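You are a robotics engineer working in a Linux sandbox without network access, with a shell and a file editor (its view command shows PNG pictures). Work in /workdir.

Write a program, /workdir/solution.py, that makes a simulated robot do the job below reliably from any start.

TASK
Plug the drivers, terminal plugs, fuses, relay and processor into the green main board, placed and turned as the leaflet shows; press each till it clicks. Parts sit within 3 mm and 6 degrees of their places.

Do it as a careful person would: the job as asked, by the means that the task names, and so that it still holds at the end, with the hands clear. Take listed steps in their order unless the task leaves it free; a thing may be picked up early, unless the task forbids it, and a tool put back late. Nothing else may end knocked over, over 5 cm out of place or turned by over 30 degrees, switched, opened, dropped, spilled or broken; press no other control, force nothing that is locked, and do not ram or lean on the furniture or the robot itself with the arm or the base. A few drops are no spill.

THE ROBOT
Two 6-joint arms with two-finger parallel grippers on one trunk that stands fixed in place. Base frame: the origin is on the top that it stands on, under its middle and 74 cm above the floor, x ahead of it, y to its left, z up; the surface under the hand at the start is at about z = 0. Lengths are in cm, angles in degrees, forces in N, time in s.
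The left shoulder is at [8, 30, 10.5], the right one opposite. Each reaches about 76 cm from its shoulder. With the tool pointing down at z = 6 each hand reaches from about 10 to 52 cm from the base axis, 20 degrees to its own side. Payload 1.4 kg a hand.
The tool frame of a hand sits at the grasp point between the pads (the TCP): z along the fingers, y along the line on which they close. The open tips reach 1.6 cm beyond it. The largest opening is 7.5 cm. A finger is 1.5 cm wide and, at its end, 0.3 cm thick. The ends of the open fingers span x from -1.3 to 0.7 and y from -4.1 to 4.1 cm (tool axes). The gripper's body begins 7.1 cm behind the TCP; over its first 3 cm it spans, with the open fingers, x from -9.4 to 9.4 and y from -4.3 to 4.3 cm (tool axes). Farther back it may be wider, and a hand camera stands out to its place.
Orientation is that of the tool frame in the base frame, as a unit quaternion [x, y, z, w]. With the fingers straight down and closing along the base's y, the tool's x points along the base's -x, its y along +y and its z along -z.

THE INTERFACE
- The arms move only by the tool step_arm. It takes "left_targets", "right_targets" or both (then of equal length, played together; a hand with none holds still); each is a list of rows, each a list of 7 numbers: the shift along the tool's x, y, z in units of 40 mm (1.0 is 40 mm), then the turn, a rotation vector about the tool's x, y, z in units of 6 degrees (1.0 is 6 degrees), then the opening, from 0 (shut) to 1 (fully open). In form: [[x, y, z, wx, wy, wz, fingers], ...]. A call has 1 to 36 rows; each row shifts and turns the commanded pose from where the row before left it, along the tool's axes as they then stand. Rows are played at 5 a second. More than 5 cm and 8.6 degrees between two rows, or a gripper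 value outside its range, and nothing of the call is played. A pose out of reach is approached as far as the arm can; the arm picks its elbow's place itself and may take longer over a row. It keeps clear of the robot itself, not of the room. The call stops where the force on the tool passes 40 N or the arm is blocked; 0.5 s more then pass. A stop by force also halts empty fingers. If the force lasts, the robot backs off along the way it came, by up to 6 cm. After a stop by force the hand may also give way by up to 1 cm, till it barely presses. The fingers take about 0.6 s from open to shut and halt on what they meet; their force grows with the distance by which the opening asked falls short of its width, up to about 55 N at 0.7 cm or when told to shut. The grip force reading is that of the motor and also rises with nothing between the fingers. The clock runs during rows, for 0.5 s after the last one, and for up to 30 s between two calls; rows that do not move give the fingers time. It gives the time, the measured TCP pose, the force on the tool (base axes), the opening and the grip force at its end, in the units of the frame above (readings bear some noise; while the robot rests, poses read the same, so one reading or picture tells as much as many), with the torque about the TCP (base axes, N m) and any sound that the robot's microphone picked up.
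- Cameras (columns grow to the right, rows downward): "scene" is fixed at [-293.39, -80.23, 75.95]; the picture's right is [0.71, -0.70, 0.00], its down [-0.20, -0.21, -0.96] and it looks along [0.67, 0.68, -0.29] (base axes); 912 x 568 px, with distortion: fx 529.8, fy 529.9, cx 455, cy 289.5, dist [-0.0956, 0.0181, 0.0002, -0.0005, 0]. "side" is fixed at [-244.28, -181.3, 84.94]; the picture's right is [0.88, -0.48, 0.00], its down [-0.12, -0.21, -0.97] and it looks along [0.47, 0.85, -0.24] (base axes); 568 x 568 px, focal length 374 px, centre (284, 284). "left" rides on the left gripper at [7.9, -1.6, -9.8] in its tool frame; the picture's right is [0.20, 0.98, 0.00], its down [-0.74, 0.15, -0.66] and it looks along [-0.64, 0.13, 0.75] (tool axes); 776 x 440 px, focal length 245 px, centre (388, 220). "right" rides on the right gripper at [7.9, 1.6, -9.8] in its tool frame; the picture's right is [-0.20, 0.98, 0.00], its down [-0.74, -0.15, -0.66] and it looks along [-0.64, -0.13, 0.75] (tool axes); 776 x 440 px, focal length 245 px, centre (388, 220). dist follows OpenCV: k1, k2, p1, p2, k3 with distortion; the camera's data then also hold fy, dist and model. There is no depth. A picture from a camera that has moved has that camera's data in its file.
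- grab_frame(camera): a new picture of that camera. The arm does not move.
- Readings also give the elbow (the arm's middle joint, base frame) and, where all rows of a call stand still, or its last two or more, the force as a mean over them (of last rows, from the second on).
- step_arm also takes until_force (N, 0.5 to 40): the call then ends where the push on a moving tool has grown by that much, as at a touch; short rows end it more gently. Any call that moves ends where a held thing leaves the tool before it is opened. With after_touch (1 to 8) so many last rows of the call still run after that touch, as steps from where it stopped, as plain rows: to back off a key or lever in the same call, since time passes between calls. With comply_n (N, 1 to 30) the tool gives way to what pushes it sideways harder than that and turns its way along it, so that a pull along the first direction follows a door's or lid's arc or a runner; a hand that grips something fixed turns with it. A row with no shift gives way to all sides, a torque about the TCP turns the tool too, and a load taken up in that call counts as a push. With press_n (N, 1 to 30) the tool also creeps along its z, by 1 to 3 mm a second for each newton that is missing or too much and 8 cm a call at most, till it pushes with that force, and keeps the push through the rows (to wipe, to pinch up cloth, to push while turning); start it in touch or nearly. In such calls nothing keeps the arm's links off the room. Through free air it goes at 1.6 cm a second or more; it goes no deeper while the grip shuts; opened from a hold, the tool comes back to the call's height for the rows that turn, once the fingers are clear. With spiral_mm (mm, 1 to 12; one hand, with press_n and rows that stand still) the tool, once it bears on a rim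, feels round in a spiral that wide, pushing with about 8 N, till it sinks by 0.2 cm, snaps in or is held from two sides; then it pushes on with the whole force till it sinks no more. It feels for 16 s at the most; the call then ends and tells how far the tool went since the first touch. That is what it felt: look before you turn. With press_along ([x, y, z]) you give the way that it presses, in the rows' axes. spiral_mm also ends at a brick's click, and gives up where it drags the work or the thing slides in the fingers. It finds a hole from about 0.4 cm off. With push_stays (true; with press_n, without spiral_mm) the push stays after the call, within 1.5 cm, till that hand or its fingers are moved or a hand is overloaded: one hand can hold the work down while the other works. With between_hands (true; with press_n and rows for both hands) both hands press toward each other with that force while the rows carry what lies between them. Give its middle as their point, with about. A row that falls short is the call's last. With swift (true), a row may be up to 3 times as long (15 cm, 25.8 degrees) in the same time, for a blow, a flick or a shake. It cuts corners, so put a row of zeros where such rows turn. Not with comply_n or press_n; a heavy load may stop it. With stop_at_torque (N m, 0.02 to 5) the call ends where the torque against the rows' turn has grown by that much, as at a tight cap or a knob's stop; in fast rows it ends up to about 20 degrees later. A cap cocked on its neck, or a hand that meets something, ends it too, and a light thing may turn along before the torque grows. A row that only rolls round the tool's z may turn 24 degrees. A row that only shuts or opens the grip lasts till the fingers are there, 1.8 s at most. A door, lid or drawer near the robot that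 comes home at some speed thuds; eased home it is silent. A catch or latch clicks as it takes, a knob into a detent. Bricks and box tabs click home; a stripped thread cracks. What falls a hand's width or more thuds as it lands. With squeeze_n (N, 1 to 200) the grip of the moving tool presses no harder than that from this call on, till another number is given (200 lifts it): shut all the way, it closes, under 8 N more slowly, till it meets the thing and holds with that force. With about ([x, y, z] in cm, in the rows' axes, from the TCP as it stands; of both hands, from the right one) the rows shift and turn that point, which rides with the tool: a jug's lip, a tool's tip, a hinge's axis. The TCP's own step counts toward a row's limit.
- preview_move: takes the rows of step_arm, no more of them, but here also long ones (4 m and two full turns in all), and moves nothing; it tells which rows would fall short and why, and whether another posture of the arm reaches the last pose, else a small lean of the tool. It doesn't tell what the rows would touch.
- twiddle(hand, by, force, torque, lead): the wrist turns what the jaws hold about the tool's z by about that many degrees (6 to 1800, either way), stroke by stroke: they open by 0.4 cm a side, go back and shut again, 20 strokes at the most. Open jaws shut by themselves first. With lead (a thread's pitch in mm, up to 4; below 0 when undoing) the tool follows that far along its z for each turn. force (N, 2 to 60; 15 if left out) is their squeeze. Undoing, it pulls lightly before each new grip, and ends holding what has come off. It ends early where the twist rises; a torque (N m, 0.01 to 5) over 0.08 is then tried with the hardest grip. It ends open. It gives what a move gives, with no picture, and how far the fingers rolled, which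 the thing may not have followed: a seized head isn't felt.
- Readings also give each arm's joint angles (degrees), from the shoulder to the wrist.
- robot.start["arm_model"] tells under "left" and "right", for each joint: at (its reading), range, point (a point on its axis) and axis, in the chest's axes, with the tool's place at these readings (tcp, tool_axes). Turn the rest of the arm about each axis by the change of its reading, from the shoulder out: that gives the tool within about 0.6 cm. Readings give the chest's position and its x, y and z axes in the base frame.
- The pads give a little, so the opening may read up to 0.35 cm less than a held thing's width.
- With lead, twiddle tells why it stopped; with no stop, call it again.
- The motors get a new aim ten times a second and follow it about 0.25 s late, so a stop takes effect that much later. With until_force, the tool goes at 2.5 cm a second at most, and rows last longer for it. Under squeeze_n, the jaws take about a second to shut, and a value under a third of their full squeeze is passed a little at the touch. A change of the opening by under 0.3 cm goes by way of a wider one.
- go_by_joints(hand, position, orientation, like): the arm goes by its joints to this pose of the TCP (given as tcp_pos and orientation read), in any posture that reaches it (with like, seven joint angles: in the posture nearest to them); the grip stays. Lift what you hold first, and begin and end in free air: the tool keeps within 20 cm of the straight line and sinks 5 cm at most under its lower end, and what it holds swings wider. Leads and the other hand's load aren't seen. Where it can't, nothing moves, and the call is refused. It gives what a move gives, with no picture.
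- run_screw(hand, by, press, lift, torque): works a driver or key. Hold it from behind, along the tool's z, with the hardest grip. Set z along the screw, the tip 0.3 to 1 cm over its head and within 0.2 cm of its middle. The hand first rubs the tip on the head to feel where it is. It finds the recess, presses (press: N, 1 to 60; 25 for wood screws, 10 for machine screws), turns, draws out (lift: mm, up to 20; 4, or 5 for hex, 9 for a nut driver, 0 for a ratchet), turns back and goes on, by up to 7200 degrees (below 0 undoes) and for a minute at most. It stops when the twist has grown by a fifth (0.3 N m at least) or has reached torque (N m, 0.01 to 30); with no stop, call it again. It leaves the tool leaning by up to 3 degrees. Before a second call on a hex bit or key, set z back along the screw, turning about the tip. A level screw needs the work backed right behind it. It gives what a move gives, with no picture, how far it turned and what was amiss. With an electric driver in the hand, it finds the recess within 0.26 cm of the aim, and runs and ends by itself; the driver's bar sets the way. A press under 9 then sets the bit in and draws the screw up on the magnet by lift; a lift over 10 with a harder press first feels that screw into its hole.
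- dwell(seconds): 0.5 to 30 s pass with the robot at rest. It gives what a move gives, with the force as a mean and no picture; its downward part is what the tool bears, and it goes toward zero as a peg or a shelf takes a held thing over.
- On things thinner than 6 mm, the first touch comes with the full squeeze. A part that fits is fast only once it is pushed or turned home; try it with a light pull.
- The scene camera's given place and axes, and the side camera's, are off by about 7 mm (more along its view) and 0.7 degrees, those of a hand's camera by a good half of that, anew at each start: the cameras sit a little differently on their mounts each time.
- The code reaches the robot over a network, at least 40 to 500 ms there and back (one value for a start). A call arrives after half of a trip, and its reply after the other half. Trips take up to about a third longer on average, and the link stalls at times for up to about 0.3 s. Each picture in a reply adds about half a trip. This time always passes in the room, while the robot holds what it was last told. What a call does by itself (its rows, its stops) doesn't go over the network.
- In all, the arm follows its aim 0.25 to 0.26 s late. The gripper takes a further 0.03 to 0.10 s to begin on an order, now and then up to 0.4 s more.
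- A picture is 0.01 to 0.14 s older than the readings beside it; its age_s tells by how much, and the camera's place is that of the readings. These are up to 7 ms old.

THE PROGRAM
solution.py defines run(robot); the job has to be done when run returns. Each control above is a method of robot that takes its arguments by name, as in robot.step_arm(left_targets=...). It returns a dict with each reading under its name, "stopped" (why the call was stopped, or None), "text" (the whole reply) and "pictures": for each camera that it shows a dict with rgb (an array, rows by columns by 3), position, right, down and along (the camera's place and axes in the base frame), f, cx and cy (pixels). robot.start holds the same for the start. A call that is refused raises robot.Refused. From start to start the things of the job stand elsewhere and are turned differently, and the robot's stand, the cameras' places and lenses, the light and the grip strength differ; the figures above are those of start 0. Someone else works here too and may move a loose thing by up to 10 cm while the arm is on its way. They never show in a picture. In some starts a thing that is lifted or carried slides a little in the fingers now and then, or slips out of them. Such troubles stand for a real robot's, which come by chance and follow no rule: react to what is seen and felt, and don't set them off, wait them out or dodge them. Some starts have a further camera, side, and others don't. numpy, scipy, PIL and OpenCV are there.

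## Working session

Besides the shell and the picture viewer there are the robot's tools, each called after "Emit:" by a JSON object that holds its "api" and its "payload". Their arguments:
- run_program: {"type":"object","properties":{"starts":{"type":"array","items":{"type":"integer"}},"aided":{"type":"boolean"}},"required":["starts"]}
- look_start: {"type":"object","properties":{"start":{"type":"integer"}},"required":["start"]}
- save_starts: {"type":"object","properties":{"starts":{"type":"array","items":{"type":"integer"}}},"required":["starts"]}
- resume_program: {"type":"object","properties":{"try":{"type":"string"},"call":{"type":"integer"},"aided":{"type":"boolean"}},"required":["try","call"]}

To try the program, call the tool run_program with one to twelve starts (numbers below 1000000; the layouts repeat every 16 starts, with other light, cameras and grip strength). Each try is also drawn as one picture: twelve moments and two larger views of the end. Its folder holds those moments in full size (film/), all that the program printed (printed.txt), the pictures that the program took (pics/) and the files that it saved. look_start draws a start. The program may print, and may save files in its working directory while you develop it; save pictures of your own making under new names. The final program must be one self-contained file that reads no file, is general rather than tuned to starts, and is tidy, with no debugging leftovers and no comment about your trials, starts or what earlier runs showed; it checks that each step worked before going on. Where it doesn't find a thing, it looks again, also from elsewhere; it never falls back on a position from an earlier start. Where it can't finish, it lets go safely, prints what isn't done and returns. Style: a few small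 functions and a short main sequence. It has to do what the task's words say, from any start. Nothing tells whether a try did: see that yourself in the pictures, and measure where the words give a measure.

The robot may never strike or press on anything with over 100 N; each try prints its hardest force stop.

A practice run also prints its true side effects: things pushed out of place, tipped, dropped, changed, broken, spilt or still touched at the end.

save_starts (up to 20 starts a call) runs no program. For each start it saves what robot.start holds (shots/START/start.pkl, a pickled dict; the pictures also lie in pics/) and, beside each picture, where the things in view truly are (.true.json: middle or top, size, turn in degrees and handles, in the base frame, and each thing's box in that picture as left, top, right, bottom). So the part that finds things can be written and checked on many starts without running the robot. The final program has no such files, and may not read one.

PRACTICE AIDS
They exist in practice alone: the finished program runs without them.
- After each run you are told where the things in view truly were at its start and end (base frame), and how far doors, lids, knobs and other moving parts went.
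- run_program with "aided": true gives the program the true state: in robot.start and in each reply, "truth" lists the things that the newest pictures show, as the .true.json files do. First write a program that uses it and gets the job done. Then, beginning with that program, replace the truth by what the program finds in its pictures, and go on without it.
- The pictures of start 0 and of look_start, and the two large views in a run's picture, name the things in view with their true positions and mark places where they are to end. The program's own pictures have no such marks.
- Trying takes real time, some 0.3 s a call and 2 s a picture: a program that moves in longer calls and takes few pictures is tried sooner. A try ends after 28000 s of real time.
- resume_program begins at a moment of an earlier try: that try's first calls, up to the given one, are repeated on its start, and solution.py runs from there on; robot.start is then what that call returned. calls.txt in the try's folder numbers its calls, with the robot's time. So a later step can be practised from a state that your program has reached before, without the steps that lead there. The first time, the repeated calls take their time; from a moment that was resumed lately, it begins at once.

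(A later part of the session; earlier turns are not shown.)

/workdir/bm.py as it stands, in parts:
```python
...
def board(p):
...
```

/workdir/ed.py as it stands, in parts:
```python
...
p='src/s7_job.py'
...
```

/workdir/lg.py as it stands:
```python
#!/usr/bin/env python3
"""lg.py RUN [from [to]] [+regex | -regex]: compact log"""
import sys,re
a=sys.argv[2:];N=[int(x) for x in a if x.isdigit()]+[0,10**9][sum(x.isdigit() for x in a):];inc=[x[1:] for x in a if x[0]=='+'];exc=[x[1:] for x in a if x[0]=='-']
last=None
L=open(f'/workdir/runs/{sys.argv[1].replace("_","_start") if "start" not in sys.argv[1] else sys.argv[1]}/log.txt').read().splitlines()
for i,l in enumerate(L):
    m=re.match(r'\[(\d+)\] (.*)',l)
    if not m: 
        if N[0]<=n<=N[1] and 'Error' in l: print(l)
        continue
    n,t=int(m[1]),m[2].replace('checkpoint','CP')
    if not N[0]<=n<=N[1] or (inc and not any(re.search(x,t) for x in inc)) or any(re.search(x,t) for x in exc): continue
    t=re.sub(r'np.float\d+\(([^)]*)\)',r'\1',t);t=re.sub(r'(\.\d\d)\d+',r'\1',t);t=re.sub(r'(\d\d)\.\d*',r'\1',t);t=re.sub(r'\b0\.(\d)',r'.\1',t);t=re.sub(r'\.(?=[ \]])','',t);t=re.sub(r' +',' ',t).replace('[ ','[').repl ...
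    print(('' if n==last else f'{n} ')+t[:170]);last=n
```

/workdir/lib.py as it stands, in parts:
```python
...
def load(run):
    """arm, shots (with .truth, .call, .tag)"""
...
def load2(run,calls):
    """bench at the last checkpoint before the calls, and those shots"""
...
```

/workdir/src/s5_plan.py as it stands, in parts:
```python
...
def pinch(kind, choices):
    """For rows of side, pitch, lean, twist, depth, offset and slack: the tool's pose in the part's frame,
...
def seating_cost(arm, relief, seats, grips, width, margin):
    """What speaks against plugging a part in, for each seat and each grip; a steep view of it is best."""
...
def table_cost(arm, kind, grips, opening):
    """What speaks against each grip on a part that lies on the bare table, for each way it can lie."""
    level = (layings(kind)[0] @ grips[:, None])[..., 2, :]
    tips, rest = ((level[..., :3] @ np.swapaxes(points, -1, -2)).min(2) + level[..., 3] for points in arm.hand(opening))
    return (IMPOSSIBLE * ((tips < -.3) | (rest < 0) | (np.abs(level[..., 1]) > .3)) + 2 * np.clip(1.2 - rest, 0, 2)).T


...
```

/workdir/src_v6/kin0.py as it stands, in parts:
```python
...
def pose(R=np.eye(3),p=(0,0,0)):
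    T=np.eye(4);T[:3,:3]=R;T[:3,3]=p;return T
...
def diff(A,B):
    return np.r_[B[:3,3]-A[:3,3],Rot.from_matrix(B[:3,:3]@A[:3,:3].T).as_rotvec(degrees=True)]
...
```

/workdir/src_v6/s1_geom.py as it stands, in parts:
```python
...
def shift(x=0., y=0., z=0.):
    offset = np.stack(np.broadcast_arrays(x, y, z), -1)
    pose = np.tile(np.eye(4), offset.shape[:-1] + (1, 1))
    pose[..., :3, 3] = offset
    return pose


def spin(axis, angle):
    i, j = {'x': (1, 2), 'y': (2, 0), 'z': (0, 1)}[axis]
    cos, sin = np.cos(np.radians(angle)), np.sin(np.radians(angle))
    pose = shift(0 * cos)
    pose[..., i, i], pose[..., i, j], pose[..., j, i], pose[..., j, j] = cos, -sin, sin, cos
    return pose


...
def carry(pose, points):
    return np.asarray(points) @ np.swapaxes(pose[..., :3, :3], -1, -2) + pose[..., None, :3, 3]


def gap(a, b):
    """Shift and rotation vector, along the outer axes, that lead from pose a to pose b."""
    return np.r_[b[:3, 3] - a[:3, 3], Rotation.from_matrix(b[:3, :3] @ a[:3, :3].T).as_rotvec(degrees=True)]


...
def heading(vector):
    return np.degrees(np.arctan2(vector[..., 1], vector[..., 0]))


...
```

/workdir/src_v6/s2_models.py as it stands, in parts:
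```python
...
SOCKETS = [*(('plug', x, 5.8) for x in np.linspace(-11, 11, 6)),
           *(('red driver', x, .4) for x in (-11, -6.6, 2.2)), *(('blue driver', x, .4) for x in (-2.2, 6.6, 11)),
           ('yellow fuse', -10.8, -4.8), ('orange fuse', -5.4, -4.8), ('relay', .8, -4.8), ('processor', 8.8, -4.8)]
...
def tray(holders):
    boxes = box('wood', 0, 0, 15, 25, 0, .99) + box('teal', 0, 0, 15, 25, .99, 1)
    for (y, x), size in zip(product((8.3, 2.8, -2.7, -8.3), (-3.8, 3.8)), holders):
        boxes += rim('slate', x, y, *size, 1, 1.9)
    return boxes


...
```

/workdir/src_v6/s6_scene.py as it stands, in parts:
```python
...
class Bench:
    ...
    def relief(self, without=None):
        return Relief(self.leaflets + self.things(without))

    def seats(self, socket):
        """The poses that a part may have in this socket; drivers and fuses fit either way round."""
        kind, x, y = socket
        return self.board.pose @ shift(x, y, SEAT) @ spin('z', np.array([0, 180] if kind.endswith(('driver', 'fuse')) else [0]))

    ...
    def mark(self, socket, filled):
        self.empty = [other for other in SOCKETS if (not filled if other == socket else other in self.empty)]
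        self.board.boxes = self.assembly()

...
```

```bash
cd /workdir; for s in 54 4 9 10 36 1; do echo "== $s"; ./lg.py 042_$s 0 2000 '+PARAMS|swivel|SETBACK|costs|seen|before|after|check|Error|File|SAYS|^grip' | sed -E 's/(yellow|orange) fuse at \[[^]]*\] r [0-9]+ up \[[^]]*\] yaw -?[0-9]+//; s/(swivel -?[0-9]+) \[.*/\1/' | cut -c1-170; done
```

```text
== 54
42 PARAMS (8, 4)
grip 3.25 .8 [3 -96 0 0 .3 0 1.1] tilt 6.0 [22 27 95 57 84 -103]
46 grip 3.26 .81 [1 -99 0 0 .3 0 1.1] tilt 9.0 [20 27 94 59 81 -105]
53 costs [392] [2.45]
59 grip -3.82 13 [3 42 0 0 0 0 1.1] tilt 48 [-4 25 105 52 42 -94]
63 grip -3.82 13 [1 42 0 0 0 0 1.1] tilt 48 [-5 26 104 54 42 -95]
70 costs [-15] [7.58]
swivel -20
74 before tilt 0/1 dyaw -1  sh .00 cv .00 | d [-.11 .09 .03] tilt 0/1 dyaw -1
75 swivelled [-.37 .11 -.12 .09 1.91 .35] [-.1, .5, 3.5] 10 2.86
77 after  sh .00 cv .00 | d [.19 -.02 .04] tilt 0/16 dyaw 0 56
79 seen [-.65 -.01 -.36 -.1 -20 .16]  sh .40 cv .39 | d [-.03 .01 .07] tilt 19/16 dyaw -1
85 grip -4.52 11 [1 42 0 0 -.15 0 1.1] tilt 48 [77 7 133 -12 80 -6]
89 grip -4.52 11 [1 42 0 0 -.15 0 1.1] tilt 48 [77 8 133 -12 80 -5]
96 PARAMS (200, 6)
costs [-16] [11]
102 grip 19 5.41 [4 6 0 0 .3 0 1.1] tilt 6.0 [82 29 92 61 90 -9]
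106 grip 19 5.48 [4 6 0 0 .3 0 1.1] tilt 6.0 [82 29 92 61 90 -9]
108 SETBACK the part is no longer where it was 
114 grip 371 300 [1 -14 4.18 -1.43 .67 .08 1.09] tilt 71 [130 50 108 76 142 -24]
118 grip 371 300 [1 -23 .95 -.79 .58 .11 1.13] tilt 67 [129 47 107 75 139 -26]
123 grip 371 300 [1 -23 1.66 -.54 .64 .14 1.07] tilt 67 [129 47 108 75 139 -26]
127 grip 371 300 [1 -19 1.62 .05 .71 .13 1.07] tilt 69 [129 48 107 76 140 -24]
132 grip 371 301 [1 -20 2.43 -1.72 .33 0 1.1] tilt 68 [130 47 108 76 139 -26]
136 grip 371 300 [1 -18 2.03 -.67 .7 .13 1.07] tilt 68 [130 47 109 75 140 -26]
141 grip 371 301 [1 -17 1.74 -.37 .69 .15 1.08] tilt 69 [130 49 107 76 140 -24]
145 grip 371 301 [3 -21 .87 -1.19 .53 .08 1.06] tilt 67 [129 48 107 76 138 -26]
== 4
38 PARAMS (8, 4)
grip -2.08 .8 [1 -96 0 0 .3 0 1.1] tilt 6.0 [20 24 100 49 96 27]
42 grip -2.08 .8 [1 -96 0 0 .3 0 1.1] tilt 6.0 [20 24 100 49 96 27]
51 costs [384] [-2.88]
57 grip -11 8.02 [3 39 0 0 0 0 1.1] tilt 51 [-63 13 123 45 42 -98]
61 grip -11 8.03 [1 39 0 0 0 0 1.1] tilt 51 [-62 12 123 45 42 -97]
70 costs [-19] [1.9]
swivel -15
74 before tilt 0/1 dyaw 0  sh .00 cv .00 | d [.04 -.43 .1] tilt 0/1 dyaw -0
75 swivelled [.38 .08 .03 .1 -1.84 .32] [-.5, .0, 4.2] 10 2.88
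77 after  sh .00 cv .00 | d [-.32 -.35 .04] tilt 0/12 dyaw -1 47
79 seen [-.4 -.15 -.34 -.16 -14 -.1]  sh .35 cv .37 | d [.14 -.14 .35] tilt 13/13 dyaw -0
86 SAYS heard: snap
92 check .65 [.06 -.06 .05 -1.88 -.41 .18] d [-.03 .04 -.06] tilt 0/0 dyaw 0
PARAMS (200, 6)
grip 1.92 .8 [3 87 0 0 .3 0 1.1] tilt 3.0 [55 -8 134 52 95 81]
97 grip 1.92 .8 [1 87 0 0 .3 0 1.1] tilt 3.0 [55 -8 134 51 95 81]
104 costs [363] [1.12]
110 grip -11 8.02 [1 39 0 0 0 0 1.1] tilt 51 [-60 -7 147 6 51 -51]
114 grip -11 8.03 [3 39 0 0 0 0 1.1] tilt 51 [-60 -7 147 6 51 -51]
123 costs [-19] [6.01]
swivel -15
127 before tilt 0/1 dyaw -1  sh .00 cv .00 | d [-.04 -.21 .1] tilt 0/1 dyaw -1
128 swivelled [.33 .09 -.02 .1 -1.61 .37] [-.6, -.7, 6.1] 50 2.79
130 after  sh .00 cv .00 | d [-.42 -.35 .04] tilt 0/12 dyaw -1 49
132 seen [-.39 .01 -.3 .01 -15 -.01]  sh .61 cv .36 | d [.04 -.16 .33] tilt 14/13 dyaw -0
139 SAYS heard: snap
145 check .78 [.02 -.05 .03 -2.42 .03 .45] d [-.01 .02 -.06] tilt 0/0 dyaw 0
== 9
40 PARAMS (4, 1.5)
grip -1.88 .8 [3 -96 0 0 .3 0 1.1] tilt 6.0 [7 20 104 46 85 -44]
44 grip -1.88 .8 [3 -96 0 0 .3 0 1.1] tilt 6.0 [7 20 104 46 85 -44]
51 costs [382] [-2.68]
57 grip -11 5.92 [1 42 0 0 0 0 1.1] tilt 48 [83 29 96 41 136 83]
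61 grip -11 5.92 [1 42 0 0 0 0 1.1] tilt 48 [84 29 96 41 136 83]
68 costs [-14] [1.32]
swivel -20
74 before tilt 1/2 dyaw 1  sh .00 cv .00 | d [-.22 .12 .24] tilt 1/2 dyaw 1
75 swivelled [.5 .12 .1 1 -1.32 -.56] [-1.1, -6.4, 1.7] 6.7 2.89
77 after  sh .00 cv .00 | d [-.58 .07 .04] tilt 0/17 dyaw 1 50
79 seen [-.06 0 .02 0 -1.04 -.04]  sh .37 cv .42 | d [.15 .19 .37] tilt 0/18 dyaw 0
116 grip -15 .11 [1 0 0 0 .75 0 1.1] tilt 24 [5 15 110 41 66 -66]
120 grip -2.84 9.78 [1 42 0 0 0 0 1.1] tilt 48 [-8 14 119 33 42 -77]
127 PARAMS (10, 3)
costs [-8.84] [9.54]
133 grip -1.08 5.98 [3 -57 0 0 .15 0 1.1] tilt 32 [55 51 64 84 110 -38]
137 grip .46 7.52 [3 -57 0 0 .15 0 1.1] tilt 33 [55 52 63 84 111 -37]
147 costs [293] [14]
153 grip -5.89 6.25 [1 42 0 0 0 0 1.1] tilt 48 [1 14 120 23 44 -64]
157 grip -5.89 6.25 [1 42 0 0 0 0 1.1] tilt 48 [2 14 120 23 44 -64]
164 costs [-8.8] [18]
swivel -40
168 before tilt 0/1 dyaw 0  sh .00 cv .00 | d [-.06 .21 .12] tilt 0/1 dyaw -0
169 swivelled [.02 -.68 -.23 -2.8 .03 -.27] [1.4, -.7, 3.2] 13 2.83
171 after  sh .00 cv .00 | d [-.12 .56 .24] tilt 0/36 dyaw 1 52
173 seen [-1.26 -.01 -.41 -.01 -40 .07]  sh .44 cv .42 | d [-.1 -.12 .11] tilt 38/36 dyaw 0
180 grip -4.74 5.92 [1 42 0 0 0 0 1.1] tilt 48 [69 23 108 9 126 45]
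184 grip -4.74 5.92 [1 42 0 0 0 0 1.1] tilt 48 [69 23 108 9 125 45]
== 10
39 PARAMS (6, 2)
grip 273 179 [4 122 -.51 -14 -.6 .55 1.44] tilt 57 [3 70 37 20 105 23]
43 grip 269 175 [5 -56 -1.66 -16 -.44 .52 .79] tilt 56 [3 72 33 24 108 26]
grip -.6 18 [3 -54 0 0 -.3 0 1.1] tilt 54 [8 70 30 36 118 22]
46 SETBACK the part is just out of reach 
grip 276 182 [5 -57 1.07 -15 -.28 .34 1.63] tilt 57 [2 70 39 19 104 24]
50 grip 262 173 [5 123 .63 -20 -1.07 -.38 .53] tilt 56 [2 70 35 23 103 29]
grip -5.02 14 [1 -54 5.54 .15 -.32 -.08 1.13] tilt 54 [7 65 43 26 112 19]
59 costs [-19] [3.6]
65 grip 286 187 [0 117 -26 12 -.68 -.08 .49] tilt 63 [-7 68 53 1 73 67]
69 grip 285 187 [2 111 -24 14 -.56 -.05 .41] tilt 65 [-6 65 61 -7 79 69]
75 grip 290 192 [5 -55 1.93 -16 -.39 .53 1.13] tilt 55 [0 73 30 26 100 24]
80 grip 209 29 [0 -110 30 -5.3 -.92 .28 .71] tilt 55 [0 63 55 11 88 -93]
85 grip 128 30 [5 -54 8.45 -4.01 -.73 .61 1.24] tilt 52 [2 66 40 27 98 8]
89 grip 270 172 [2 -133 34 9.36 -1.32 -.3 .68] tilt 55 [3 63 59 7 89 -102]
94 grip 266 167 [2 -131 42 17 -1.25 -.3 .36] tilt 47 [5 67 44 25 92 -107]
99 grip 276 177 [2 119 -26 11 -1.22 -.05 .79] tilt 63 [-1 63 62 -4 94 79]
105 PARAMS (15, 4)
grip 6.87 5.49 [3 -123 0 0 .15 0 1.1] tilt 33 [-1 58 45 49 88 -4]
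109 grip 10 9.15 [1 -124 -1.66 -3.17 .59 -.66 1.07] tilt 34 [0 54 52 43 89 -2]
118 costs [417] [1.38]
124 grip -10 5.91 [3 42 0 0 0 0 1.1] tilt 48 [-50 25 106 59 42 -99]
128 grip -10 5.91 [3 42 0 0 0 0 1.1] tilt 48 [-50 26 105 61 42 -100]
135 costs [-14] [5.38]
swivel -30
139 before tilt 0/1 dyaw 0  sh .00 cv .00 | d [-.04 .18 .18] tilt 0/1 dyaw -0
140 swivelled [.49 -.49 -.08 -1.67 -1.67 -.36] [1.2, 1.2, 3.7] 19 2.82
142 after  sh .00 cv .00 | d [-.31 .47 .14] tilt 0/26 dyaw 0 54
144 seen [-1.03 .02 -.35 .04 -30 .04]  sh .65 cv .39 | d [-.06 .11 .15] tilt 28/26 dyaw -0
152 SAYS heard: snap
158 check .69 [.01 -.02 .09 -.69 -.79 -1.49] d [-.01 .1 -.06] tilt 0/0 dyaw 0
== 36
38 PARAMS (8, 4)
grip -2.03 .8 [1 -96 0 0 .3 0 1.1] tilt 6.0 [20 24 100 49 96 27]
42 grip -2.03 .8 [1 -96 0 0 .3 0 1.1] tilt 6.0 [20 23 101 49 96 28]
49 costs [385] [-2.83]
55 grip -11 8.34 [3 39 0 0 0 0 1.1] tilt 51 [-63 13 123 46 42 -97]
59 grip -11 8.34 [1 39 0 0 0 0 1.1] tilt 51 [-63 12 124 44 42 -95]
68 costs [-19] [1.93]
swivel -15
72 before tilt 0/1 dyaw 1  sh .00 cv .00 | d [.01 -.25 .01] tilt 0/1 dyaw 1
73 swivelled [.15 .09 -.06 .34 -1.06 .53] [-1.0, 1.0, 2.6] 10 2.88
75 after  sh .00 cv .00 | d [-.15 -.28 .04] tilt 0/12 dyaw 0 47
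77 seen [-.42 -.13 -.3 -.16 -14 -.12]  sh .56 cv .38 | d [-.01 -.12 .23] tilt 13/13 dyaw 0
84 SAYS heard: snap
90 check .8 [.08 -.07 .05 -2.38 -1 -.19] d [-.03 .04 -.06] tilt 0/0 dyaw 0
PARAMS (200, 6)
grip 1.97 .8 [1 87 0 0 .3 0 1.1] tilt 2.99 [55 -7 134 52 95 83]
94 grip 1.97 .8 [1 90 0 0 .3 0 1.1] tilt .0 [52 -7 134 51 92 80]
101 costs [370] [1.17]
107 grip -11 8.34 [1 39 0 0 0 0 1.1] tilt 51 [-62 3 136 25 44 -73]
111 grip -11 8.34 [1 39 0 0 0 0 1.1] tilt 51 [-62 3 136 24 44 -72]
118 costs [-19] [5.58]
swivel -15
122 before tilt 0/1 dyaw 0  sh .00 cv .00 | d [.02 -.07 -.05] tilt 0/1 dyaw 0
123 swivelled [.22 .09 -.15 .01 -.86 .58] [.3, .7, 5.0] 50 2.82
125 after  sh .00 cv .00 | d [-.25 -.18 .04] tilt 0/13 dyaw 0 49
127 seen [-.5 -.04 -.27 -.13 -15 .13]  sh .77 cv .38 | d [-.01 -.07 .01] tilt 14/13 dyaw 0
135 SAYS heard: snap
141 check .81 [.02 -.07 .07 -1.89 -.13 -.46] d [-.01 .02 -.06] tilt 0/0 dyaw 0
== 1
38 PARAMS (6, 2)
grip 4.56 4.77 [4 129 0 0 .3 0 1.1] tilt 31 [9 58 45 47 103 -9]
42 grip 10 10 [4 -51 0 0 .15 0 1.1] tilt 31 [10 60 40 50 105 -9]
50 costs [618] [-.82]
58 grip -10 6.07 [3 42 0 0 0 0 1.1] tilt 48 [-58 -16 150 26 45 -66]
62 grip -10 6.07 [3 42 0 0 0 0 1.1] tilt 48 [-58 -15 150 25 45 -65]
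70 costs [-14] [1.56]
swivel -15
76 before tilt 0/1 dyaw 0  sh .00 cv .00 | d [0 .02 .23] tilt 0/1 dyaw -0
77 swivelled [.18 -.32 .13 -1.61 -1.05 .57] [.1, .1, 4.6] 9.1 2.86
79 after  sh .00 cv .00 | d [-.11 .26 .04] tilt 0/11 dyaw 0 50
81 seen [.15 0 -.04 -.05 2.11 .08]  sh .43 cv .33 | d [.11 -.23 .35] tilt 4/12 dyaw -0
119 grip -19 .1 [3 3 0 0 .75 0 1.1] tilt 22 [-36 0 128 31 77 -35]
124 grip -10 6.07 [1 42 0 0 0 0 1.1] tilt 48 [-48 -11 150 5 55 -40]
131 PARAMS (15, 4)
costs [-14] [5.56]
137 grip 13 4.21 [3 108 0 0 .3 0 1.1] tilt 18 [15 59 46 68 107 -108]
141 grip 13 4.12 [3 108 0 0 .3 0 1.1] tilt 18 [15 59 47 68 107 -107]
149 costs [407] [9.5]
156 grip -10 6.07 [3 42 0 0 0 0 1.1] tilt 48 [-51 -5 141 49 43 -99]
160 grip -10 6.07 [3 42 0 0 0 0 1.1] tilt 48 [-51 -5 141 49 43 -99]
168 costs [-14] [13]
swivel -35
172 before tilt 1/2 dyaw 0  sh .00 cv .00 | d [0 -.04 .13] tilt 1/2 dyaw -0
173 swivelled [.07 -.44 -.14 -1.79 -.01 -.13] [.7, -.2, 4.4] 18 2.83
175 after  sh .00 cv .00 | d [.16 .28 .14] tilt 0/32 dyaw 0 52
177 seen [-1.25 .04 -.38 -.01 -35 .09]  sh .60 cv .42 | d [-.04 .01 .07] tilt 34/32 dyaw -0
184 SAYS heard: snap
190 check .71 [-.01 -.03 .05 -.84 1.01 .2] d [.1 -.02 -.06] tilt 0/1 dyaw 0
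```

```bash
cd /workdir; for r in 036_9 037_22 037_25 036_4 037_20; do echo "== $r"; ./lg.py $r 0 3000 '+^CP|CP [0-9]|^seat|^rest|SETBACK|SAYS|laid|hold |^grip| grip' | awk '/CP/{on=($0~/fuse/)} on' | grep -v "at grip\|hold" | sed -E 's/(yellow|orange) fuse at (\[[^]]*\]) r [0-9]+ (up \[[^]]*\]) yaw -?[0-9]+.*/\2 \3/' | cut -c1-110 | head -42 | awk '{printf "%s | ", $0} NR%2==0{print ""}'; done
```

```text
== 036_9
506 CP 506 t=1052 ('yellow fuse', -10, -4.8) | grip 38 .8 [1 -96 0 0 .3 0 1.1] tilt 6.0 [7 20 104 46 85 -44] | 
511 grip 38 .8 [1 -96 0 0 .3 0 1.1] tilt 6.0 [7 20 104 46 85 -44] | CP 518 t=1072 ('yellow fuse', -10, -4.8) | 
seat [300 300] True [121 38 155 79 147 -171] | rest 26 up [0 -1 0] [40 -26] [-1 19 106 50 95 91] | 
524 laid [40 -27 .38] up [0 -1 0] | CP 524 t=1084 ('yellow fuse', -10, -4.8) | 
grip 26 6.03 [1 -54 0 0 .15 0 1.1] tilt 36 [-20 32 101 54 56 68] | 528 grip 26 6.0 [3 -54 0 0 .15 0 1.1] tilt 36 [-20 32 102 54 56 69] | 
530 SETBACK the part is no longer where it was  | CP 530 t=1099 ('yellow fuse', -10, -4.8) | 
536 grip 38 17 [1 -54 0 0 .15 0 1.1] tilt 36 [-20 32 101 54 56 68] | 540 grip 37 17 [1 -54 0 0 .15 0 1.1] tilt 36 [-20 32 102 54 56 69] | 
542 SETBACK the part is no longer where it was  | CP 542 t=1128 ('yellow fuse', -10, -4.8) | 
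548 grip 42 .82 [1 84 0 0 .3 0 1.1] tilt 6.0 [7 19 105 49 83 -80] | 552 grip 42 .82 [3 84 0 0 .3 0 1.1] tilt 6.0 [8 19 105 49 83 -80] | 
CP 559 t=1168 ('yellow fuse', -10, -4.8) | seat [300 300] True [121 47 153 51 148 -9] | 
rest 26 up [0 -1 0] [40 -33] [-4 19 106 50 84 -92] | 565 laid [40 -34 .38] up [0 -1 0] | 
CP 565 t=1176 ('yellow fuse', -10, -4.8) | grip 26 6.03 [1 -54 0 0 .15 0 1.1] tilt 36 [-29 39 90 65 59 58] | 
569 grip 26 6.03 [3 -54 0 0 .15 0 1.1] tilt 36 [-29 39 90 65 59 58] | 571 SETBACK the part is no longer where it was  | 
CP 571 t=1190 ('yellow fuse', -10, -4.8) | 577 grip 38 17 [1 -54 0 0 .15 0 1.1] tilt 36 [-29 39 91 64 59 58] | 
581 grip 38 17 [3 -54 0 0 .15 0 1.1] tilt 36 [-29 39 90 64 59 58] | 584 SETBACK the part is no longer where it was  | 
CP 584 t=1220 ('yellow fuse', -10, -4.8) | 591 grip 46 .84 [1 84 0 0 .3 0 1.1] tilt 6.0 [-4 19 105 51 83 -91] | 
595 grip 46 .84 [3 84 0 0 .3 0 1.1] tilt 6.0 [-4 19 105 51 83 -92] | CP 602 t=1260 ('yellow fuse', -10, -4.8) | 
seat [300 300] True [123 48 153 52 146 -8] | rest 28 up [0 -1 0] [40 -19] [19 22 101 50 84 -69] | 
608 laid [40 -20 .38] up [0 -1 0] | CP 608 t=1270 ('yellow fuse', -10, -4.8) | 
grip 28 7.56 [1 -54 0 0 .15 0 1.1] tilt 36 [-9 27 109 44 54 82] | 612 grip 26 5.69 [3 -54 0 0 .15 0 1.1] tilt 36 [-9 27 110 44 54 82] | 
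614 SETBACK the part is no longer where it was  | CP 614 t=1284 ('yellow fuse', -10, -4.8) | 
== 037_22
360 CP 360 t=859 ('yellow fuse', -10, -4.8) | grip 48 .8 [1 -96 0 0 .3 0 1.1] tilt 6.0 [21 26 96 57 84 -103] | 
364 grip 48 .8 [1 -96 0 0 .3 0 1.1] tilt 6.0 [22 26 96 57 84 -103] | CP 371 t=883 ('yellow fuse', -10, -4.8) | 
seat [300 300] True [116 39 156 82 154 -169] | rest 53 up [0 -1 0] [37 -18] [20 26 96 50 90 7] | 
377 laid [38 -18 .38] up [0 -1 0] | CP 377 t=897 ('yellow fuse', -10, -4.8) | 
grip 39 8.69 [4 36 0 0 .15 0 1.1] tilt 36 [-3 33 101 56 56 71] | 381 grip 39 8.69 [4 36 0 0 .15 0 1.1] tilt 36 [-3 33 101 56 56 71] | 
CP 389 t=924 ('yellow fuse', -10, -4.8) | seat [300 300] False [-72 52 166 48 19 -85] | 
rest 24 up [1 0 0] [16 11] [60 46 70 81 39 -113] | 396 laid [16 10 1.43] up [1 0 0] | 
CP 396 t=940 ('yellow fuse', -10, -4.8) | grip 2.35 1.4 [0 39 0 0 0 0 1.1] tilt 51 [76 5 137 -16 91 4] | 
400 grip 2.35 1.4 [2 39 0 0 0 0 1.1] tilt 51 [75 4 137 -16 88 2] | CP 407 t=968 ('yellow fuse', -10, -4.8) | 
seat [1.11 143] True [61 21 116 76 108 -21] | 414 SAYS heard: snap | 
422 CP 422 t=999 ('orange fuse', -5.4, -4.8) | grip 51 12 [4 -48 0 0 0 0 1.1] tilt 48 [72 -12 152 -10 73 -12] | 
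426 grip 51 11 [4 -48 0 0 0 0 1.1] tilt 48 [73 -12 152 -10 75 -11] | CP 433 t=1029 ('orange fuse', -5.4, -4.8) | 
seat [300 300] False [98 45 145 76 125 -89] | rest 63 up [-1 0 0] [28 10] [81 34 100 34 132 -100] | 
441 laid [28 9.4 1.43] up [-1 0 0] | CP 441 t=1049 ('orange fuse', -5.4, -4.8) | 
grip 41 .2 [2 72 0 0 .6 0 1.1] tilt 18 [60 35 81 46 81 -26] | 445 grip 41 .2 [2 72 0 0 .6 0 1.1] tilt 18 [59 35 81 46 81 -26] | 
CP 453 t=1084 ('orange fuse', -5.4, -4.8) | seat [300 300] True [59 44 119 84 120 -9] | 
rest 36 up [-1 0 0] [16 10] [76 24 98 37 90 3] | 459 laid [16 9.39 1.43] up [-1 0 0] | 
CP 459 t=1094 ('orange fuse', -5.4, -4.8) | grip 14 3.28 [2 36 0 0 -.3 0 1.1] tilt 54 [76 1 142 -22 90 4] | 
463 grip 14 3.28 [2 36 0 0 -.3 0 1.1] tilt 54 [76 2 142 -22 90 3] | CP 470 t=1118 ('orange fuse', -5.4, -4.8) | 
seat [3.17 115] True [54 8 129 71 110 -29] | 479 SAYS heard: snap | 
== 037_25
408 CP 408 t=880 ('yellow fuse', -10, -4.8) | grip 48 .8 [3 -111 0 0 .3 0 1.1] tilt 27 [-3 9 119 31 66 -52] | 
412 grip 48 .8 [1 -96 0 0 .3 0 1.1] tilt 6.0 [7 20 104 46 85 -45] | CP 419 t=902 ('yellow fuse', -10, -4.8) | 
seat [300 300] True [120 38 156 79 148 -172] | rest 53 up [0 -1 0] [14 9.48] [71 32 87 56 93 88] | 
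428 laid [15 9.1 .38] up [0 -1 0] | CP 428 t=918 ('yellow fuse', -10, -4.8) | 
grip 41 9.54 [5 132 0 0 0 0 1.1] tilt 48 [76 5 137 -15 90 4] | 432 grip 36 5.93 [5 -51 0 0 .3 0 1.1] tilt 52 [76 4 140 -22 89 3] | 
CP 441 t=949 ('yellow fuse', -10, -4.8) | seat [300 300] False [37 62 91 112 104 92] | 
rest 25 up [-1 0 0] [21 15] [53 52 67 62 50 83] | 449 laid [21 14 1.43] up [-1 0 0] | 
CP 449 t=965 ('yellow fuse', -10, -4.8) | grip 4.15 2.27 [2 42 0 0 -.3 0 1.1] tilt 48 [74 15 120 -8 99 12] | 
453 grip 4.15 2.27 [2 42 0 0 -.3 0 1.1] tilt 48 [75 16 119 -8 101 14] | CP 460 t=988 ('yellow fuse', -10, -4.8) | 
seat [1.68 157] True [63 22 116 76 106 -19] | 468 SAYS heard: snap | 
474 CP 474 t=1011 ('orange fuse', -5.4, -4.8) | grip 60 .8 [3 -96 0 0 .3 0 1.1] tilt 6.0 [43 24 96 51 84 -54] | 
479 grip 60 .8 [3 -96 0 0 .3 0 1.1] tilt 6.0 [43 24 96 51 84 -53] | CP 488 t=1041 ('orange fuse', -5.4, -4.8) | 
seat [300 300] True [7 53 103 114 82 -178] | rest 69 up [0 1 0] [14 9.48] [71 32 86 56 92 88] | 
494 laid [15 9.1 .38] up [0 1 0] | CP 494 t=1053 ('orange fuse', -5.4, -4.8) | 
grip 53 9.54 [5 -48 0 0 0 0 1.1] tilt 48 [76 5 137 -15 90 4] | 498 grip 53 9.55 [5 -48 0 0 0 0 1.1] tilt 48 [77 5 137 -16 90 4] | 
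CP 505 t=1075 ('orange fuse', -5.4, -4.8) | seat [300 300] False [27 59 99 107 110 92] | 
rest 41 up [-1 0 0] [21 15] [52 53 65 64 46 81] | 513 laid [21 14 1.43] up [-1 0 0] | 
CP 513 t=1091 ('orange fuse', -5.4, -4.8) | grip 15 5.15 [2 36 0 0 -.3 0 1.1] tilt 54 [75 14 127 -20 101 12] | 
518 grip 15 4.98 [2 36 0 0 -.3 0 1.1] tilt 55 [75 13 128 -21 101 11] | CP 525 t=1116 ('orange fuse', -5.4, -4.8) | 
seat [2.97 119] True [55 7 130 69 109 -27] | 534 SAYS heard: snap | 
== 036_4
379 CP 379 t=839 ('yellow fuse', -10, -4.8) | grip 64 .8 [1 -96 0 0 .3 0 1.1] tilt 6.0 [20 24 100 49 96 27] | 
383 grip 64 .8 [1 -96 0 0 .3 0 1.1] tilt 6.0 [20 24 100 49 96 28] | CP 392 t=863 ('yellow fuse', -10, -4.8) | 
seat [300 300] True [-78 40 157 80 37 170] | rest 54 up [0 -1 0] [45 -23] [14 36 81 57 89 -49] | 
398 laid [45 -22 .38] up [0 -1 0] | CP 398 t=872 ('yellow fuse', -10, -4.8) | 
grip 57 8.78 [4 -48 0 0 0 0 1.1] tilt 48 [23 14 124 6 129 38] | 402 grip 57 8.78 [4 -48 0 0 0 0 1.1] tilt 48 [23 14 124 7 129 39] | 
CP 410 t=900 ('yellow fuse', -10, -4.8) | seat [300 300] False [-165 56 169 42 76 -93] | 
rest 57 up [0 -1 0] [44 -22] [25 13 125 8 130 41] | 416 laid [44 -21 .38] up [0 -1 0] | 
CP 416 t=907 ('yellow fuse', -10, -4.8) | grip 61 8.78 [4 -48 0 0 0 0 1.1] tilt 48 [25 13 125 8 130 41] | 
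420 grip 61 8.78 [4 -48 0 0 0 0 1.1] tilt 48 [24 12 126 6 129 38] | CP 427 t=935 ('yellow fuse', -10, -4.8) | 
seat [300 300] False [-164 54 169 43 75 -93] | rest 61 up [0 -1 0] [47 -26] [19 22 110 20 135 51] | 
433 laid [48 -25 .38] up [0 -1 0] | CP 433 t=943 ('yellow fuse', -10, -4.8) | 
grip 65 8.78 [4 -48 0 0 0 0 1.1] tilt 48 [19 22 111 19 135 51] | 437 grip 65 8.78 [4 -48 0 0 0 0 1.1] tilt 48 [19 23 111 18 134 50] | 
CP 446 t=975 ('yellow fuse', -10, -4.8) | seat [300 300] False [-166 54 170 43 77 -93] | 
rest 65 up [0 -1 0] [46 -24] [21 15 123 6 128 36] | 452 laid [46 -23 .38] up [0 -1 0] | 
CP 452 t=982 ('yellow fuse', -10, -4.8) | grip 69 8.78 [4 -48 0 0 0 0 1.1] tilt 48 [21 14 123 5 128 36] | 
456 grip 69 8.78 [4 -48 0 0 0 0 1.1] tilt 48 [21 14 123 5 128 36] | CP 463 t=1007 ('yellow fuse', -10, -4.8) | 
seat [300 300] False [-164 55 169 43 75 -93] | rest 69 up [0 -1 0] [34 -13] [48 21 110 51 140 91] | 
469 laid [35 -12 .38] up [0 -1 0] | CP 469 t=1015 ('yellow fuse', -10, -4.8) | 
grip 72 8.69 [4 36 0 0 .15 0 1.1] tilt 36 [11 44 84 72 63 47] | 473 grip 73 9.89 [4 36 0 0 .15 0 1.1] tilt 36 [10 44 84 73 63 47] | 
475 SETBACK the part is no longer where it was  | CP 475 t=1032 ('yellow fuse', -10, -4.8) | 
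481 grip 76 11 [4 -48 0 0 0 0 1.1] tilt 48 [48 21 110 50 141 91] | 485 grip 76 11 [4 -48 0 0 0 0 1.1] tilt 48 [48 21 110 50 141 91] | 
== 037_20
467 CP 467 t=1101 ('yellow fuse', -10, -4.8) | grip 71 .8 [3 -96 0 0 .3 0 1.1] tilt 6.0 [20 23 101 49 96 28] | 
471 grip 71 .8 [1 -96 0 0 .3 0 1.1] tilt 6.0 [20 23 101 49 96 28] | CP 478 t=1126 ('yellow fuse', -10, -4.8) | 
seat [300 300] True [-79 42 156 79 38 170] | rest 83 up [0 -1 0] [43 -22] [14 34 84 55 90 -34] | 
484 laid [44 -21 .38] up [0 -1 0] | CP 484 t=1137 ('yellow fuse', -10, -4.8) | 
grip 63 10 [4 -48 0 0 0 0 1.1] tilt 48 [27 20 114 26 138 62] | 488 grip 63 10 [4 -48 0 0 0 0 1.1] tilt 48 [27 18 116 24 137 59] | 
CP 495 t=1159 ('yellow fuse', -10, -4.8) | seat [300 300] False [-169 56 169 43 79 -93] | 
rest 60 up [-1 0 0] [28 -46] [-70 -9 155 14 54 114] | 503 laid [28 -47 1.43] up [-1 0 0] | 
CP 503 t=1176 ('yellow fuse', -10, -4.8) | grip 28 4.5 [0 -51 0 0 .3 0 1.1] tilt 39 [-56 44 84 84 73 25] | 
507 grip 28 4.91 [0 -51 0 0 .15 0 1.1] tilt 39 [-56 45 82 85 73 25] | CP 514 t=1198 ('yellow fuse', -10, -4.8) | 
seat [21 348] True [56 -25 148 67 142 103] | 519 SETBACK the main board has moved  | 
CP 519 t=1209 ('yellow fuse', -10, -4.8) | seat [34 348] True [56 -25 148 67 142 104] | 
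523 SETBACK the main board has moved  | CP 523 t=1219 ('yellow fuse', -10, -4.8) | 
seat [43 348] True [56 -25 148 68 143 103] | rest 82 up [-1 0 0] [4.41 12] [69 28 107 34 53 99] | 
529 laid [5.65 12 1.43] up [-1 0 0] | CP 529 t=1231 ('yellow fuse', -10, -4.8) | 
grip 47 3.48 [0 -48 0 0 .15 0 1.1] tilt 42 [69 29 109 32 50 99] | 533 grip 47 3.48 [0 -48 0 0 .15 0 1.1] tilt 42 [69 29 108 33 50 98] | 
CP 540 t=1251 ('yellow fuse', -10, -4.8) | seat [40 347] True [53 -27 149 65 140 98] | 
rest 84 up [-1 0 0] [4.41 12] [69 29 108 32 50 99] | 546 laid [5.65 12 1.43] up [-1 0 0] | 
CP 546 t=1260 ('yellow fuse', -10, -4.8) | grip 51 3.48 [0 -48 0 0 .15 0 1.1] tilt 42 [69 29 109 32 50 99] | 
550 grip 48 4.15 [0 -45 0 0 -.3 0 1.1] tilt 45 [67 29 108 33 47 95] | CP 557 t=1279 ('yellow fuse', -10, -4.8) | 
seat [37 345] True [50 -29 147 65 138 93] | 562 SETBACK the main board has moved  | 
CP 562 t=1290 ('yellow fuse', -10, -4.8) | seat [47 344] True [50 -29 147 65 138 94] | 
```

```bash
cd /workdir && export OMP_NUM_THREADS=1 && cp src_v6/s*.py src/ && cat > /tmp/t.py <<'E'
from lib import *
for D in sorted(glob.glob('runs/03[67]_start*')+glob.glob('runs/04[02]_start*')):
    st,R=pickle.load(open(D+'/rec.pkl','rb'));S=pickle.load(open(D+'/states.pkl','rb'))
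    d=pickle.loads(S[max(S)]);T=[t for n,k,r in R for t in r.get('truth') or []]
    B=[t for t in T if 'main' in t['name']];mv=np.array(B[-1]['centre'])-B[0]['centre'];out=[]
    for t in d['lists']['trays']:
        c=[u for u in T if 'parts board' in u['name'] and np.linalg.norm(np.array(u['centre'][:2])-t[1][:2,3])<6]
        out.append(f"{t[0][-1]} {(heading(t[1][:3,0])-c[-1]['yaw']+90)%360-90:.0f}" if c else t[0]+'?')
        if t[0]=='tray A':
            foot=d['arm']['foot'];out.append('r'+str([int(np.linalg.norm((carry(t[1],[(x,-8.3,1)])[0]-foot)[:2])) for x in (-3.8,3.8)]))
    foot=d['arm']['foot'];r=[int(np.linalg.norm((carry(d['board'][1],[(x,-4.8,1)])[0]-foot)[:2])) for x in (-10.8,-5.4)]
    print(D[5:],'L',int(D.split('start')[1])%16,'moved',mv[:2].round(),'fuse r',r,*out)
E
python3 - < /tmp/t.py
```

```text
036_start13 L 13 moved [0. 0.] fuse r [27, 25] tray A? r[15, 13] tray B?
036_start15 L 15 moved [0. 0.] fuse r [35, 32] B 1 A 0 r[52, 45]
036_start2 L 2 moved [0. 0.] fuse r [39, 35] A 1 r[52, 45] B 0
036_start3 L 3 moved [0. 0.] fuse r [32, 29] B -0 A 0 r[50, 43]
036_start4 L 4 moved [0. 0.] fuse r [15, 19] tray A? r[16, 13] tray B?
036_start5 L 5 moved [0. 0.] fuse r [30, 26] B -0 A -0 r[45, 38]
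036_start8 L 8 moved [ 0. -0.] fuse r [30, 25] A 1 r[46, 39] B 1
036_start9 L 9 moved [0. 0.] fuse r [15, 13] tray B? tray A? r[30, 24]
037_start16 L 0 moved [0. 0.] fuse r [47, 42] A 0 r[53, 47] B 0
037_start20 L 4 moved [0. 0.] fuse r [15, 19] B 0 A 0 r[17, 13]
037_start22 L 6 moved [0. 0.] fuse r [16, 14] tray A? r[31, 24] tray B?
037_start25 L 9 moved [0. 0.] fuse r [15, 13] tray B? tray A? r[30, 24]
037_start26 L 10 moved [0. 0.] fuse r [18, 21] tray B? tray A? r[53, 46]
037_start27 L 11 moved [0. 0.] fuse r [27, 26] tray A? r[15, 13] tray B?
037_start28 L 12 moved [0. 0.] fuse r [28, 28] B 1 A 1 r[15, 12]
037_start30 L 14 moved [0. 0.] fuse r [42, 38] B 0 A -0 r[18, 14]
040_start33 L 1 moved [0. 0.] fuse r [36, 32] B 0 A 0 r[52, 45]
040_start34 L 2 moved [0. 0.] fuse r [39, 35] A 0 r[52, 45] B -0
040_start35 L 3 moved [0. 0.] fuse r [32, 29] tray B? tray A? r[50, 43]
040_start36 L 4 moved [0. 0.] fuse r [15, 18] A 0 r[17, 13] B 0
040_start37 L 5 moved [0. 0.] fuse r [30, 26] B -0 A -1 r[42, 35]
040_start39 L 7 moved [0. 0.] fuse r [32, 28] tray B? tray A? r[51, 45]
040_start45 L 13 moved [0. 0.] fuse r [27, 25] A -0 r[15, 13] B 0
040_start47 L 15 moved [0. 0.] fuse r [35, 32] B 0 A -0 r[52, 45]
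042_start1 L 1 moved [0. 0.] fuse r [36, 32] tray B? tray A? r[52, 45]
042_start10 L 10 moved [0. 0.] fuse r [18, 21] tray A? r[52, 45] tray B?
042_start36 L 4 moved [0. 0.] fuse r [15, 19] B 0 A -0 r[17, 13]
042_start4 L 4 moved [0. 0.] fuse r [15, 19] tray A? r[17, 13] tray B?
042_start54 L 6 moved [0. 0.] fuse r [16, 14] tray A? r[31, 24] tray B?
042_start9 L 9 moved [0. 0.] fuse r [15, 13] tray B? tray A? r[30, 24]
```

```bash
cd /workdir && export OMP_NUM_THREADS=1 && cat > /tmp/t.py <<'E'
from lib import *
def bench_at(run,filled):
    S=pickle.load(open(f'/workdir/runs/{run.replace("_","_start")}/states.pkl','rb'));b,_=load2(run,[max(S)]);b.loose=[];b.empty=list(SOCKETS)
    for s in SOCKETS[:filled]: b.mark(s,True)
    return b
def rng(p,c,th):
    ok=np.r_[0,c<th,0];e=np.flatnonzero(np.diff(ok));return [(int(p[a]),int(p[z-1])) for a,z in zip(e[::2],e[1::2])]
P=np.arange(-75,76)
for run,n in [('036_4',12),('037_20',12),('040_36',12),('036_4',13),('037_26',12),('042_54',12),('042_54',13),('036_9',12),('036_9',13)]:
    b=bench_at(run,n);arm=b.arm;arm.mishaps=[];sock=SOCKETS[n];rel=b.relief();seats=b.seats(sock);tray=[t for t in b.trays if t.kind=='tray A'][0]
    H=np.array([tray.pose@shift(x,-8.3,1.1)@spin('z',t) for x in(-3.8,3.8) for t in(0,180)])
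    print(run,sock[0],gap(np.eye(4),b.board.pose)[[0,1,5]])
    for side in (0,1):
      for up in (0,.6):
        best=np.full(len(P),999.);hb=best.copy();tb=best.copy()
        for d in (-.3,0,.15,.3):
          for sx in ((-up*1.5,up*1.5) if side==0 else (0,)):
            g,o,w,r=pinch(sock[0],np.array([[side,p,0,0,d,0,1.1] for p in P]));g=shift(sx,0,up)@g
            best=np.minimum(best,seating_cost(arm,rel,seats,g,w,.4).min(0));hb=np.minimum(hb,seating_cost(arm,rel,H,g,w,.4).min(0));tb=np.minimum(tb,np.delete(table_cost(arm,sock[0],g,o),2,0).min(0))
        print('  side',side,'up',up,'table',rng(P,tb,50),'seat',rng(P,best,30),'holder',rng(P,hb,30))
E
python3 - < /tmp/t.py
```

```text
036_4 yellow fuse [ 32.21 -31.21 -44.49]
  side 0 up 0 table [(-75, -47), (34, 75)] seat [(-56, 34)] holder [(-41, 30)]
  side 0 up 0.6 table [(-75, -42), (30, 75)] seat [(-59, 40)] holder [(-49, 33)]
  side 1 up 0 table [(-75, -52), (37, 75)] seat [(-33, 33)] holder [(-43, 42)]
  side 1 up 0.6 table [(-75, -52), (37, 75)] seat [(-34, 36)] holder [(-45, 44)]
037_20 yellow fuse [ 32.25 -31.28 -44.62]
  side 0 up 0 table [(-75, -47), (36, 75)] seat [(-53, 34)] holder [(-40, 29)]
  side 0 up 0.6 table [(-75, -42), (33, 75)] seat [(-57, 39)] holder [(-46, 32)]
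  side 1 up 0 table [(-75, -52), (40, 75)] seat [(-32, 33)] holder [(-43, 42)]
  side 1 up 0.6 table [(-75, -52), (40, 75)] seat [(-34, 36)] holder [(-45, 44)]
040_36 yellow fuse [ 32.15 -31.21 -44.71]
  side 0 up 0 table [(-75, -47), (34, 75)] seat [(-56, 34)] holder [(-43, 30)]
  side 0 up 0.6 table [(-75, -42), (31, 75)] seat [(-58, 40)] holder [(-49, 33)]
  side 1 up 0 table [(-75, -52), (37, 75)] seat [(-30, 33)] holder [(-44, 42)]
  side 1 up 0.6 table [(-75, -52), (37, 75)] seat [(-31, 36)] holder [(-46, 44)]
036_4 orange fuse [ 32.21 -31.21 -44.49]
  side 0 up 0 table [(-75, -47), (34, 75)] seat [(-57, 36)] holder [(-41, 27)]
  side 0 up 0.6 table [(-75, -42), (30, 75)] seat [(-59, 44)] holder [(-46, 31)]
  side 1 up 0 table [(-75, -52), (37, 75)] seat [(-63, 55)] holder [(-43, 42)]
  side 1 up 0.6 table [(-75, -52), (37, 75)] seat [(-63, 58)] holder [(-45, 44)]
037_26 yellow fuse [ 34.53  28.28 -51.86]
  side 0 up 0 table [(-75, -47), (35, 75)] seat [(-55, 54)] holder [(-59, -4)]
  side 0 up 0.6 table [(-75, -42), (32, 75)] seat [(-58, 58)] holder [(-61, -3)]
  side 1 up 0 table [(-75, -52), (39, 75)] seat [(-40, 32)] holder [(-59, -3), (1, 51)]
  side 1 up 0.6 table [(-75, -52), (39, 75)] seat [(-41, 32)] holder [(-61, -4), (1, 54)]
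042_54 yellow fuse [ 24.52 -31.08 -89.99]
  side 0 up 0 table [(-75, -47), (37, 75)] seat [(-53, 45)] holder [(-51, 37)]
  side 0 up 0.6 table [(-75, -42), (34, 75)] seat [(-54, 48)] holder [(-53, 37)]
  side 1 up 0 table [(-75, -52), (41, 75)] seat [(-44, 33)] holder [(-52, 42)]
  side 1 up 0.6 table [(-75, -52), (41, 75)] seat [(-44, 36)] holder [(-54, 43)]
042_54 orange fuse [ 24.52 -31.08 -89.99]
  side 0 up 0 table [(-75, -47), (37, 75)] seat [(-45, 37)] holder [(-50, 37)]
  side 0 up 0.6 table [(-75, -42), (34, 75)] seat [(-47, 44)] holder [(-53, 37)]
  side 1 up 0 table [(-75, -52), (41, 75)] seat [(-19, 33)] holder [(-52, 42)]
  side 1 up 0.6 table [(-75, -52), (41, 75)] seat [(-22, 36)] holder [(-54, 43)]
036_9 yellow fuse [ 23.47 -31.35 -89.77]
  side 0 up 0 table [(-75, -47), (34, 75)] seat [(-55, 46)] holder [(-53, 41)]
  side 0 up 0.6 table [(-75, -42), (31, 75)] seat [(-57, 49)] holder [(-56, 41)]
  side 1 up 0 table [(-75, -52), (38, 75)] seat [(-34, 33)] holder [(-49, 42)]
  side 1 up 0.6 table [(-75, -52), (38, 75)] seat [(-36, 36)] holder [(-50, 44)]
036_9 orange fuse [ 23.47 -31.35 -89.77]
  side 0 up 0 table [(-75, -47), (34, 75)] seat [(-42, 37)] holder [(-52, 41)]
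  side 0 up 0.6 table [(-75, -42), (31, 75)] seat [(-45, 44)] holder [(-56, 41)]
  side 1 up 0 table [(-75, -52), (38, 75)] seat [(-19, 33)] holder [(-49, 42)]
  side 1 up 0.6 table [(-75, -52), (38, 75)] seat [(-23, 36)] holder [(-50, 44)]
```

```bash
cd /workdir && export OMP_NUM_THREADS=1 && cat >> lib.py <<'E'
def bench_at(run,filled):
    S=pickle.load(open(f'/workdir/runs/{run.replace("_","_start")}/states.pkl','rb'));b,_=load2(run,[max(S)]);b.loose=[];b.empty=list(SOCKETS);b.arm.mishaps=[];b.arm.held=None
    for s in SOCKETS[:filled]: b.mark(s,True)
    return b
E
cat > /tmp/t.py <<'E'
from lib import *
def rng(p,c,th):
    ok=np.r_[0,c<th,0];e=np.flatnonzero(np.diff(ok));return [(int(p[a]),int(p[z-1])) for a,z in zip(e[::2],e[1::2])]
P=np.arange(-75,76)
for run,n in [('036_4',12),('037_20',12),('042_54',13),('036_9',13)]:
    b=bench_at(run,n);arm=b.arm;sock=SOCKETS[n];rel=b.relief();seats=b.seats(sock)
    print(run,sock[0],arm.errors[12:15])
    for off in (0,-.4,.4):
      out=[]
      for d in (-.3,-.6,-.9):
            g,o,w,r=pinch(sock[0],np.array([[0,p,0,0,d,off,1.1] for p in P]))
            s=seating_cost(arm,rel,seats,g,w,.4).min(0);t=np.delete(table_cost(arm,sock[0],g,o),2,0).min(0);c=s+t+r
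            out.append(f'd{d}: {rng(P,c,60)} best {c.min():.0f}@{P[c.argmin()]} r{r[c.argmin()]:.0f}')
      print('  off',off,*out)
E
python3 - < /tmp/t.py
```

```text
036_4 yellow fuse [-0.17  0.32 -0.03]
  off 0 d-0.3: [(-56, -47), (34, 34)] best 21@-50 r2 d-0.6: [(-55, -46), (33, 35)] best 9@33 r4 d-0.9: [(-54, -45), (33, 36)] best 14@34 r11
  off -0.4 d-0.3: [(-56, -48), (32, 33)] best 18@32 r3 d-0.6: [(-55, -47), (32, 34)] best 8@32 r4 d-0.9: [(-55, -54), (31, 35)] best 10@33 r7
  off 0.4 d-0.3: [(-55, -45), (35, 35)] best 22@-49 r3 d-0.6: [(-54, -44), (34, 36)] best 15@34 r11 d-0.9: [(-54, -43)] best 28@-49 r7
037_20 yellow fuse [-0.21 -0.49  0.29]
  off 0 d-0.3: [(-55, -47)] best 24@-47 r2 d-0.6: [(-54, -46)] best 25@-48 r3 d-0.9: [(-54, -45), (35, 36)] best 22@35 r11
  off -0.4 d-0.3: [(-56, -48)] best 24@-48 r3 d-0.6: [(-55, -47)] best 30@-49 r9 d-0.9: [(-54, -54), (34, 35)] best 18@34 r6
  off 0.4 d-0.3: [(-54, -45)] best 26@-46 r3 d-0.6: [(-54, -44)] best 27@-47 r4 d-0.9: [(-53, -43)] best 30@-47 r6
042_54 orange fuse [ 0.2  -0.67 -0.09]
  off 0 d-0.3: [(37, 37)] best 24@37 r2 d-0.6: [(36, 40)] best 10@36 r4 d-0.9: [(36, 42)] best 13@38 r10
  off -0.4 d-0.3: [] best 108@21 r3 d-0.6: [(35, 37)] best 16@35 r4 d-0.9: [(35, 40)] best 11@35 r6
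  off 0.4 d-0.3: [(38, 40)] best 18@38 r4 d-0.6: [(37, 43)] best 15@38 r10 d-0.9: [] best 117@-37 r5
036_9 orange fuse [ 0.1   0.18 -0.06]
  off 0 d-0.3: [(34, 37)] best 12@34 r2 d-0.6: [(33, 40)] best 7@35 r4 d-0.9: [(33, 42)] best 12@37 r10
  off -0.4 d-0.3: [(33, 35)] best 20@33 r3 d-0.6: [(32, 37)] best 8@32 r4 d-0.9: [(32, 40)] best 9@35 r6
  off 0.4 d-0.3: [(35, 40)] best 9@35 r4 d-0.6: [(35, 43)] best 13@37 r11 d-0.9: [] best 119@-37 r5
```

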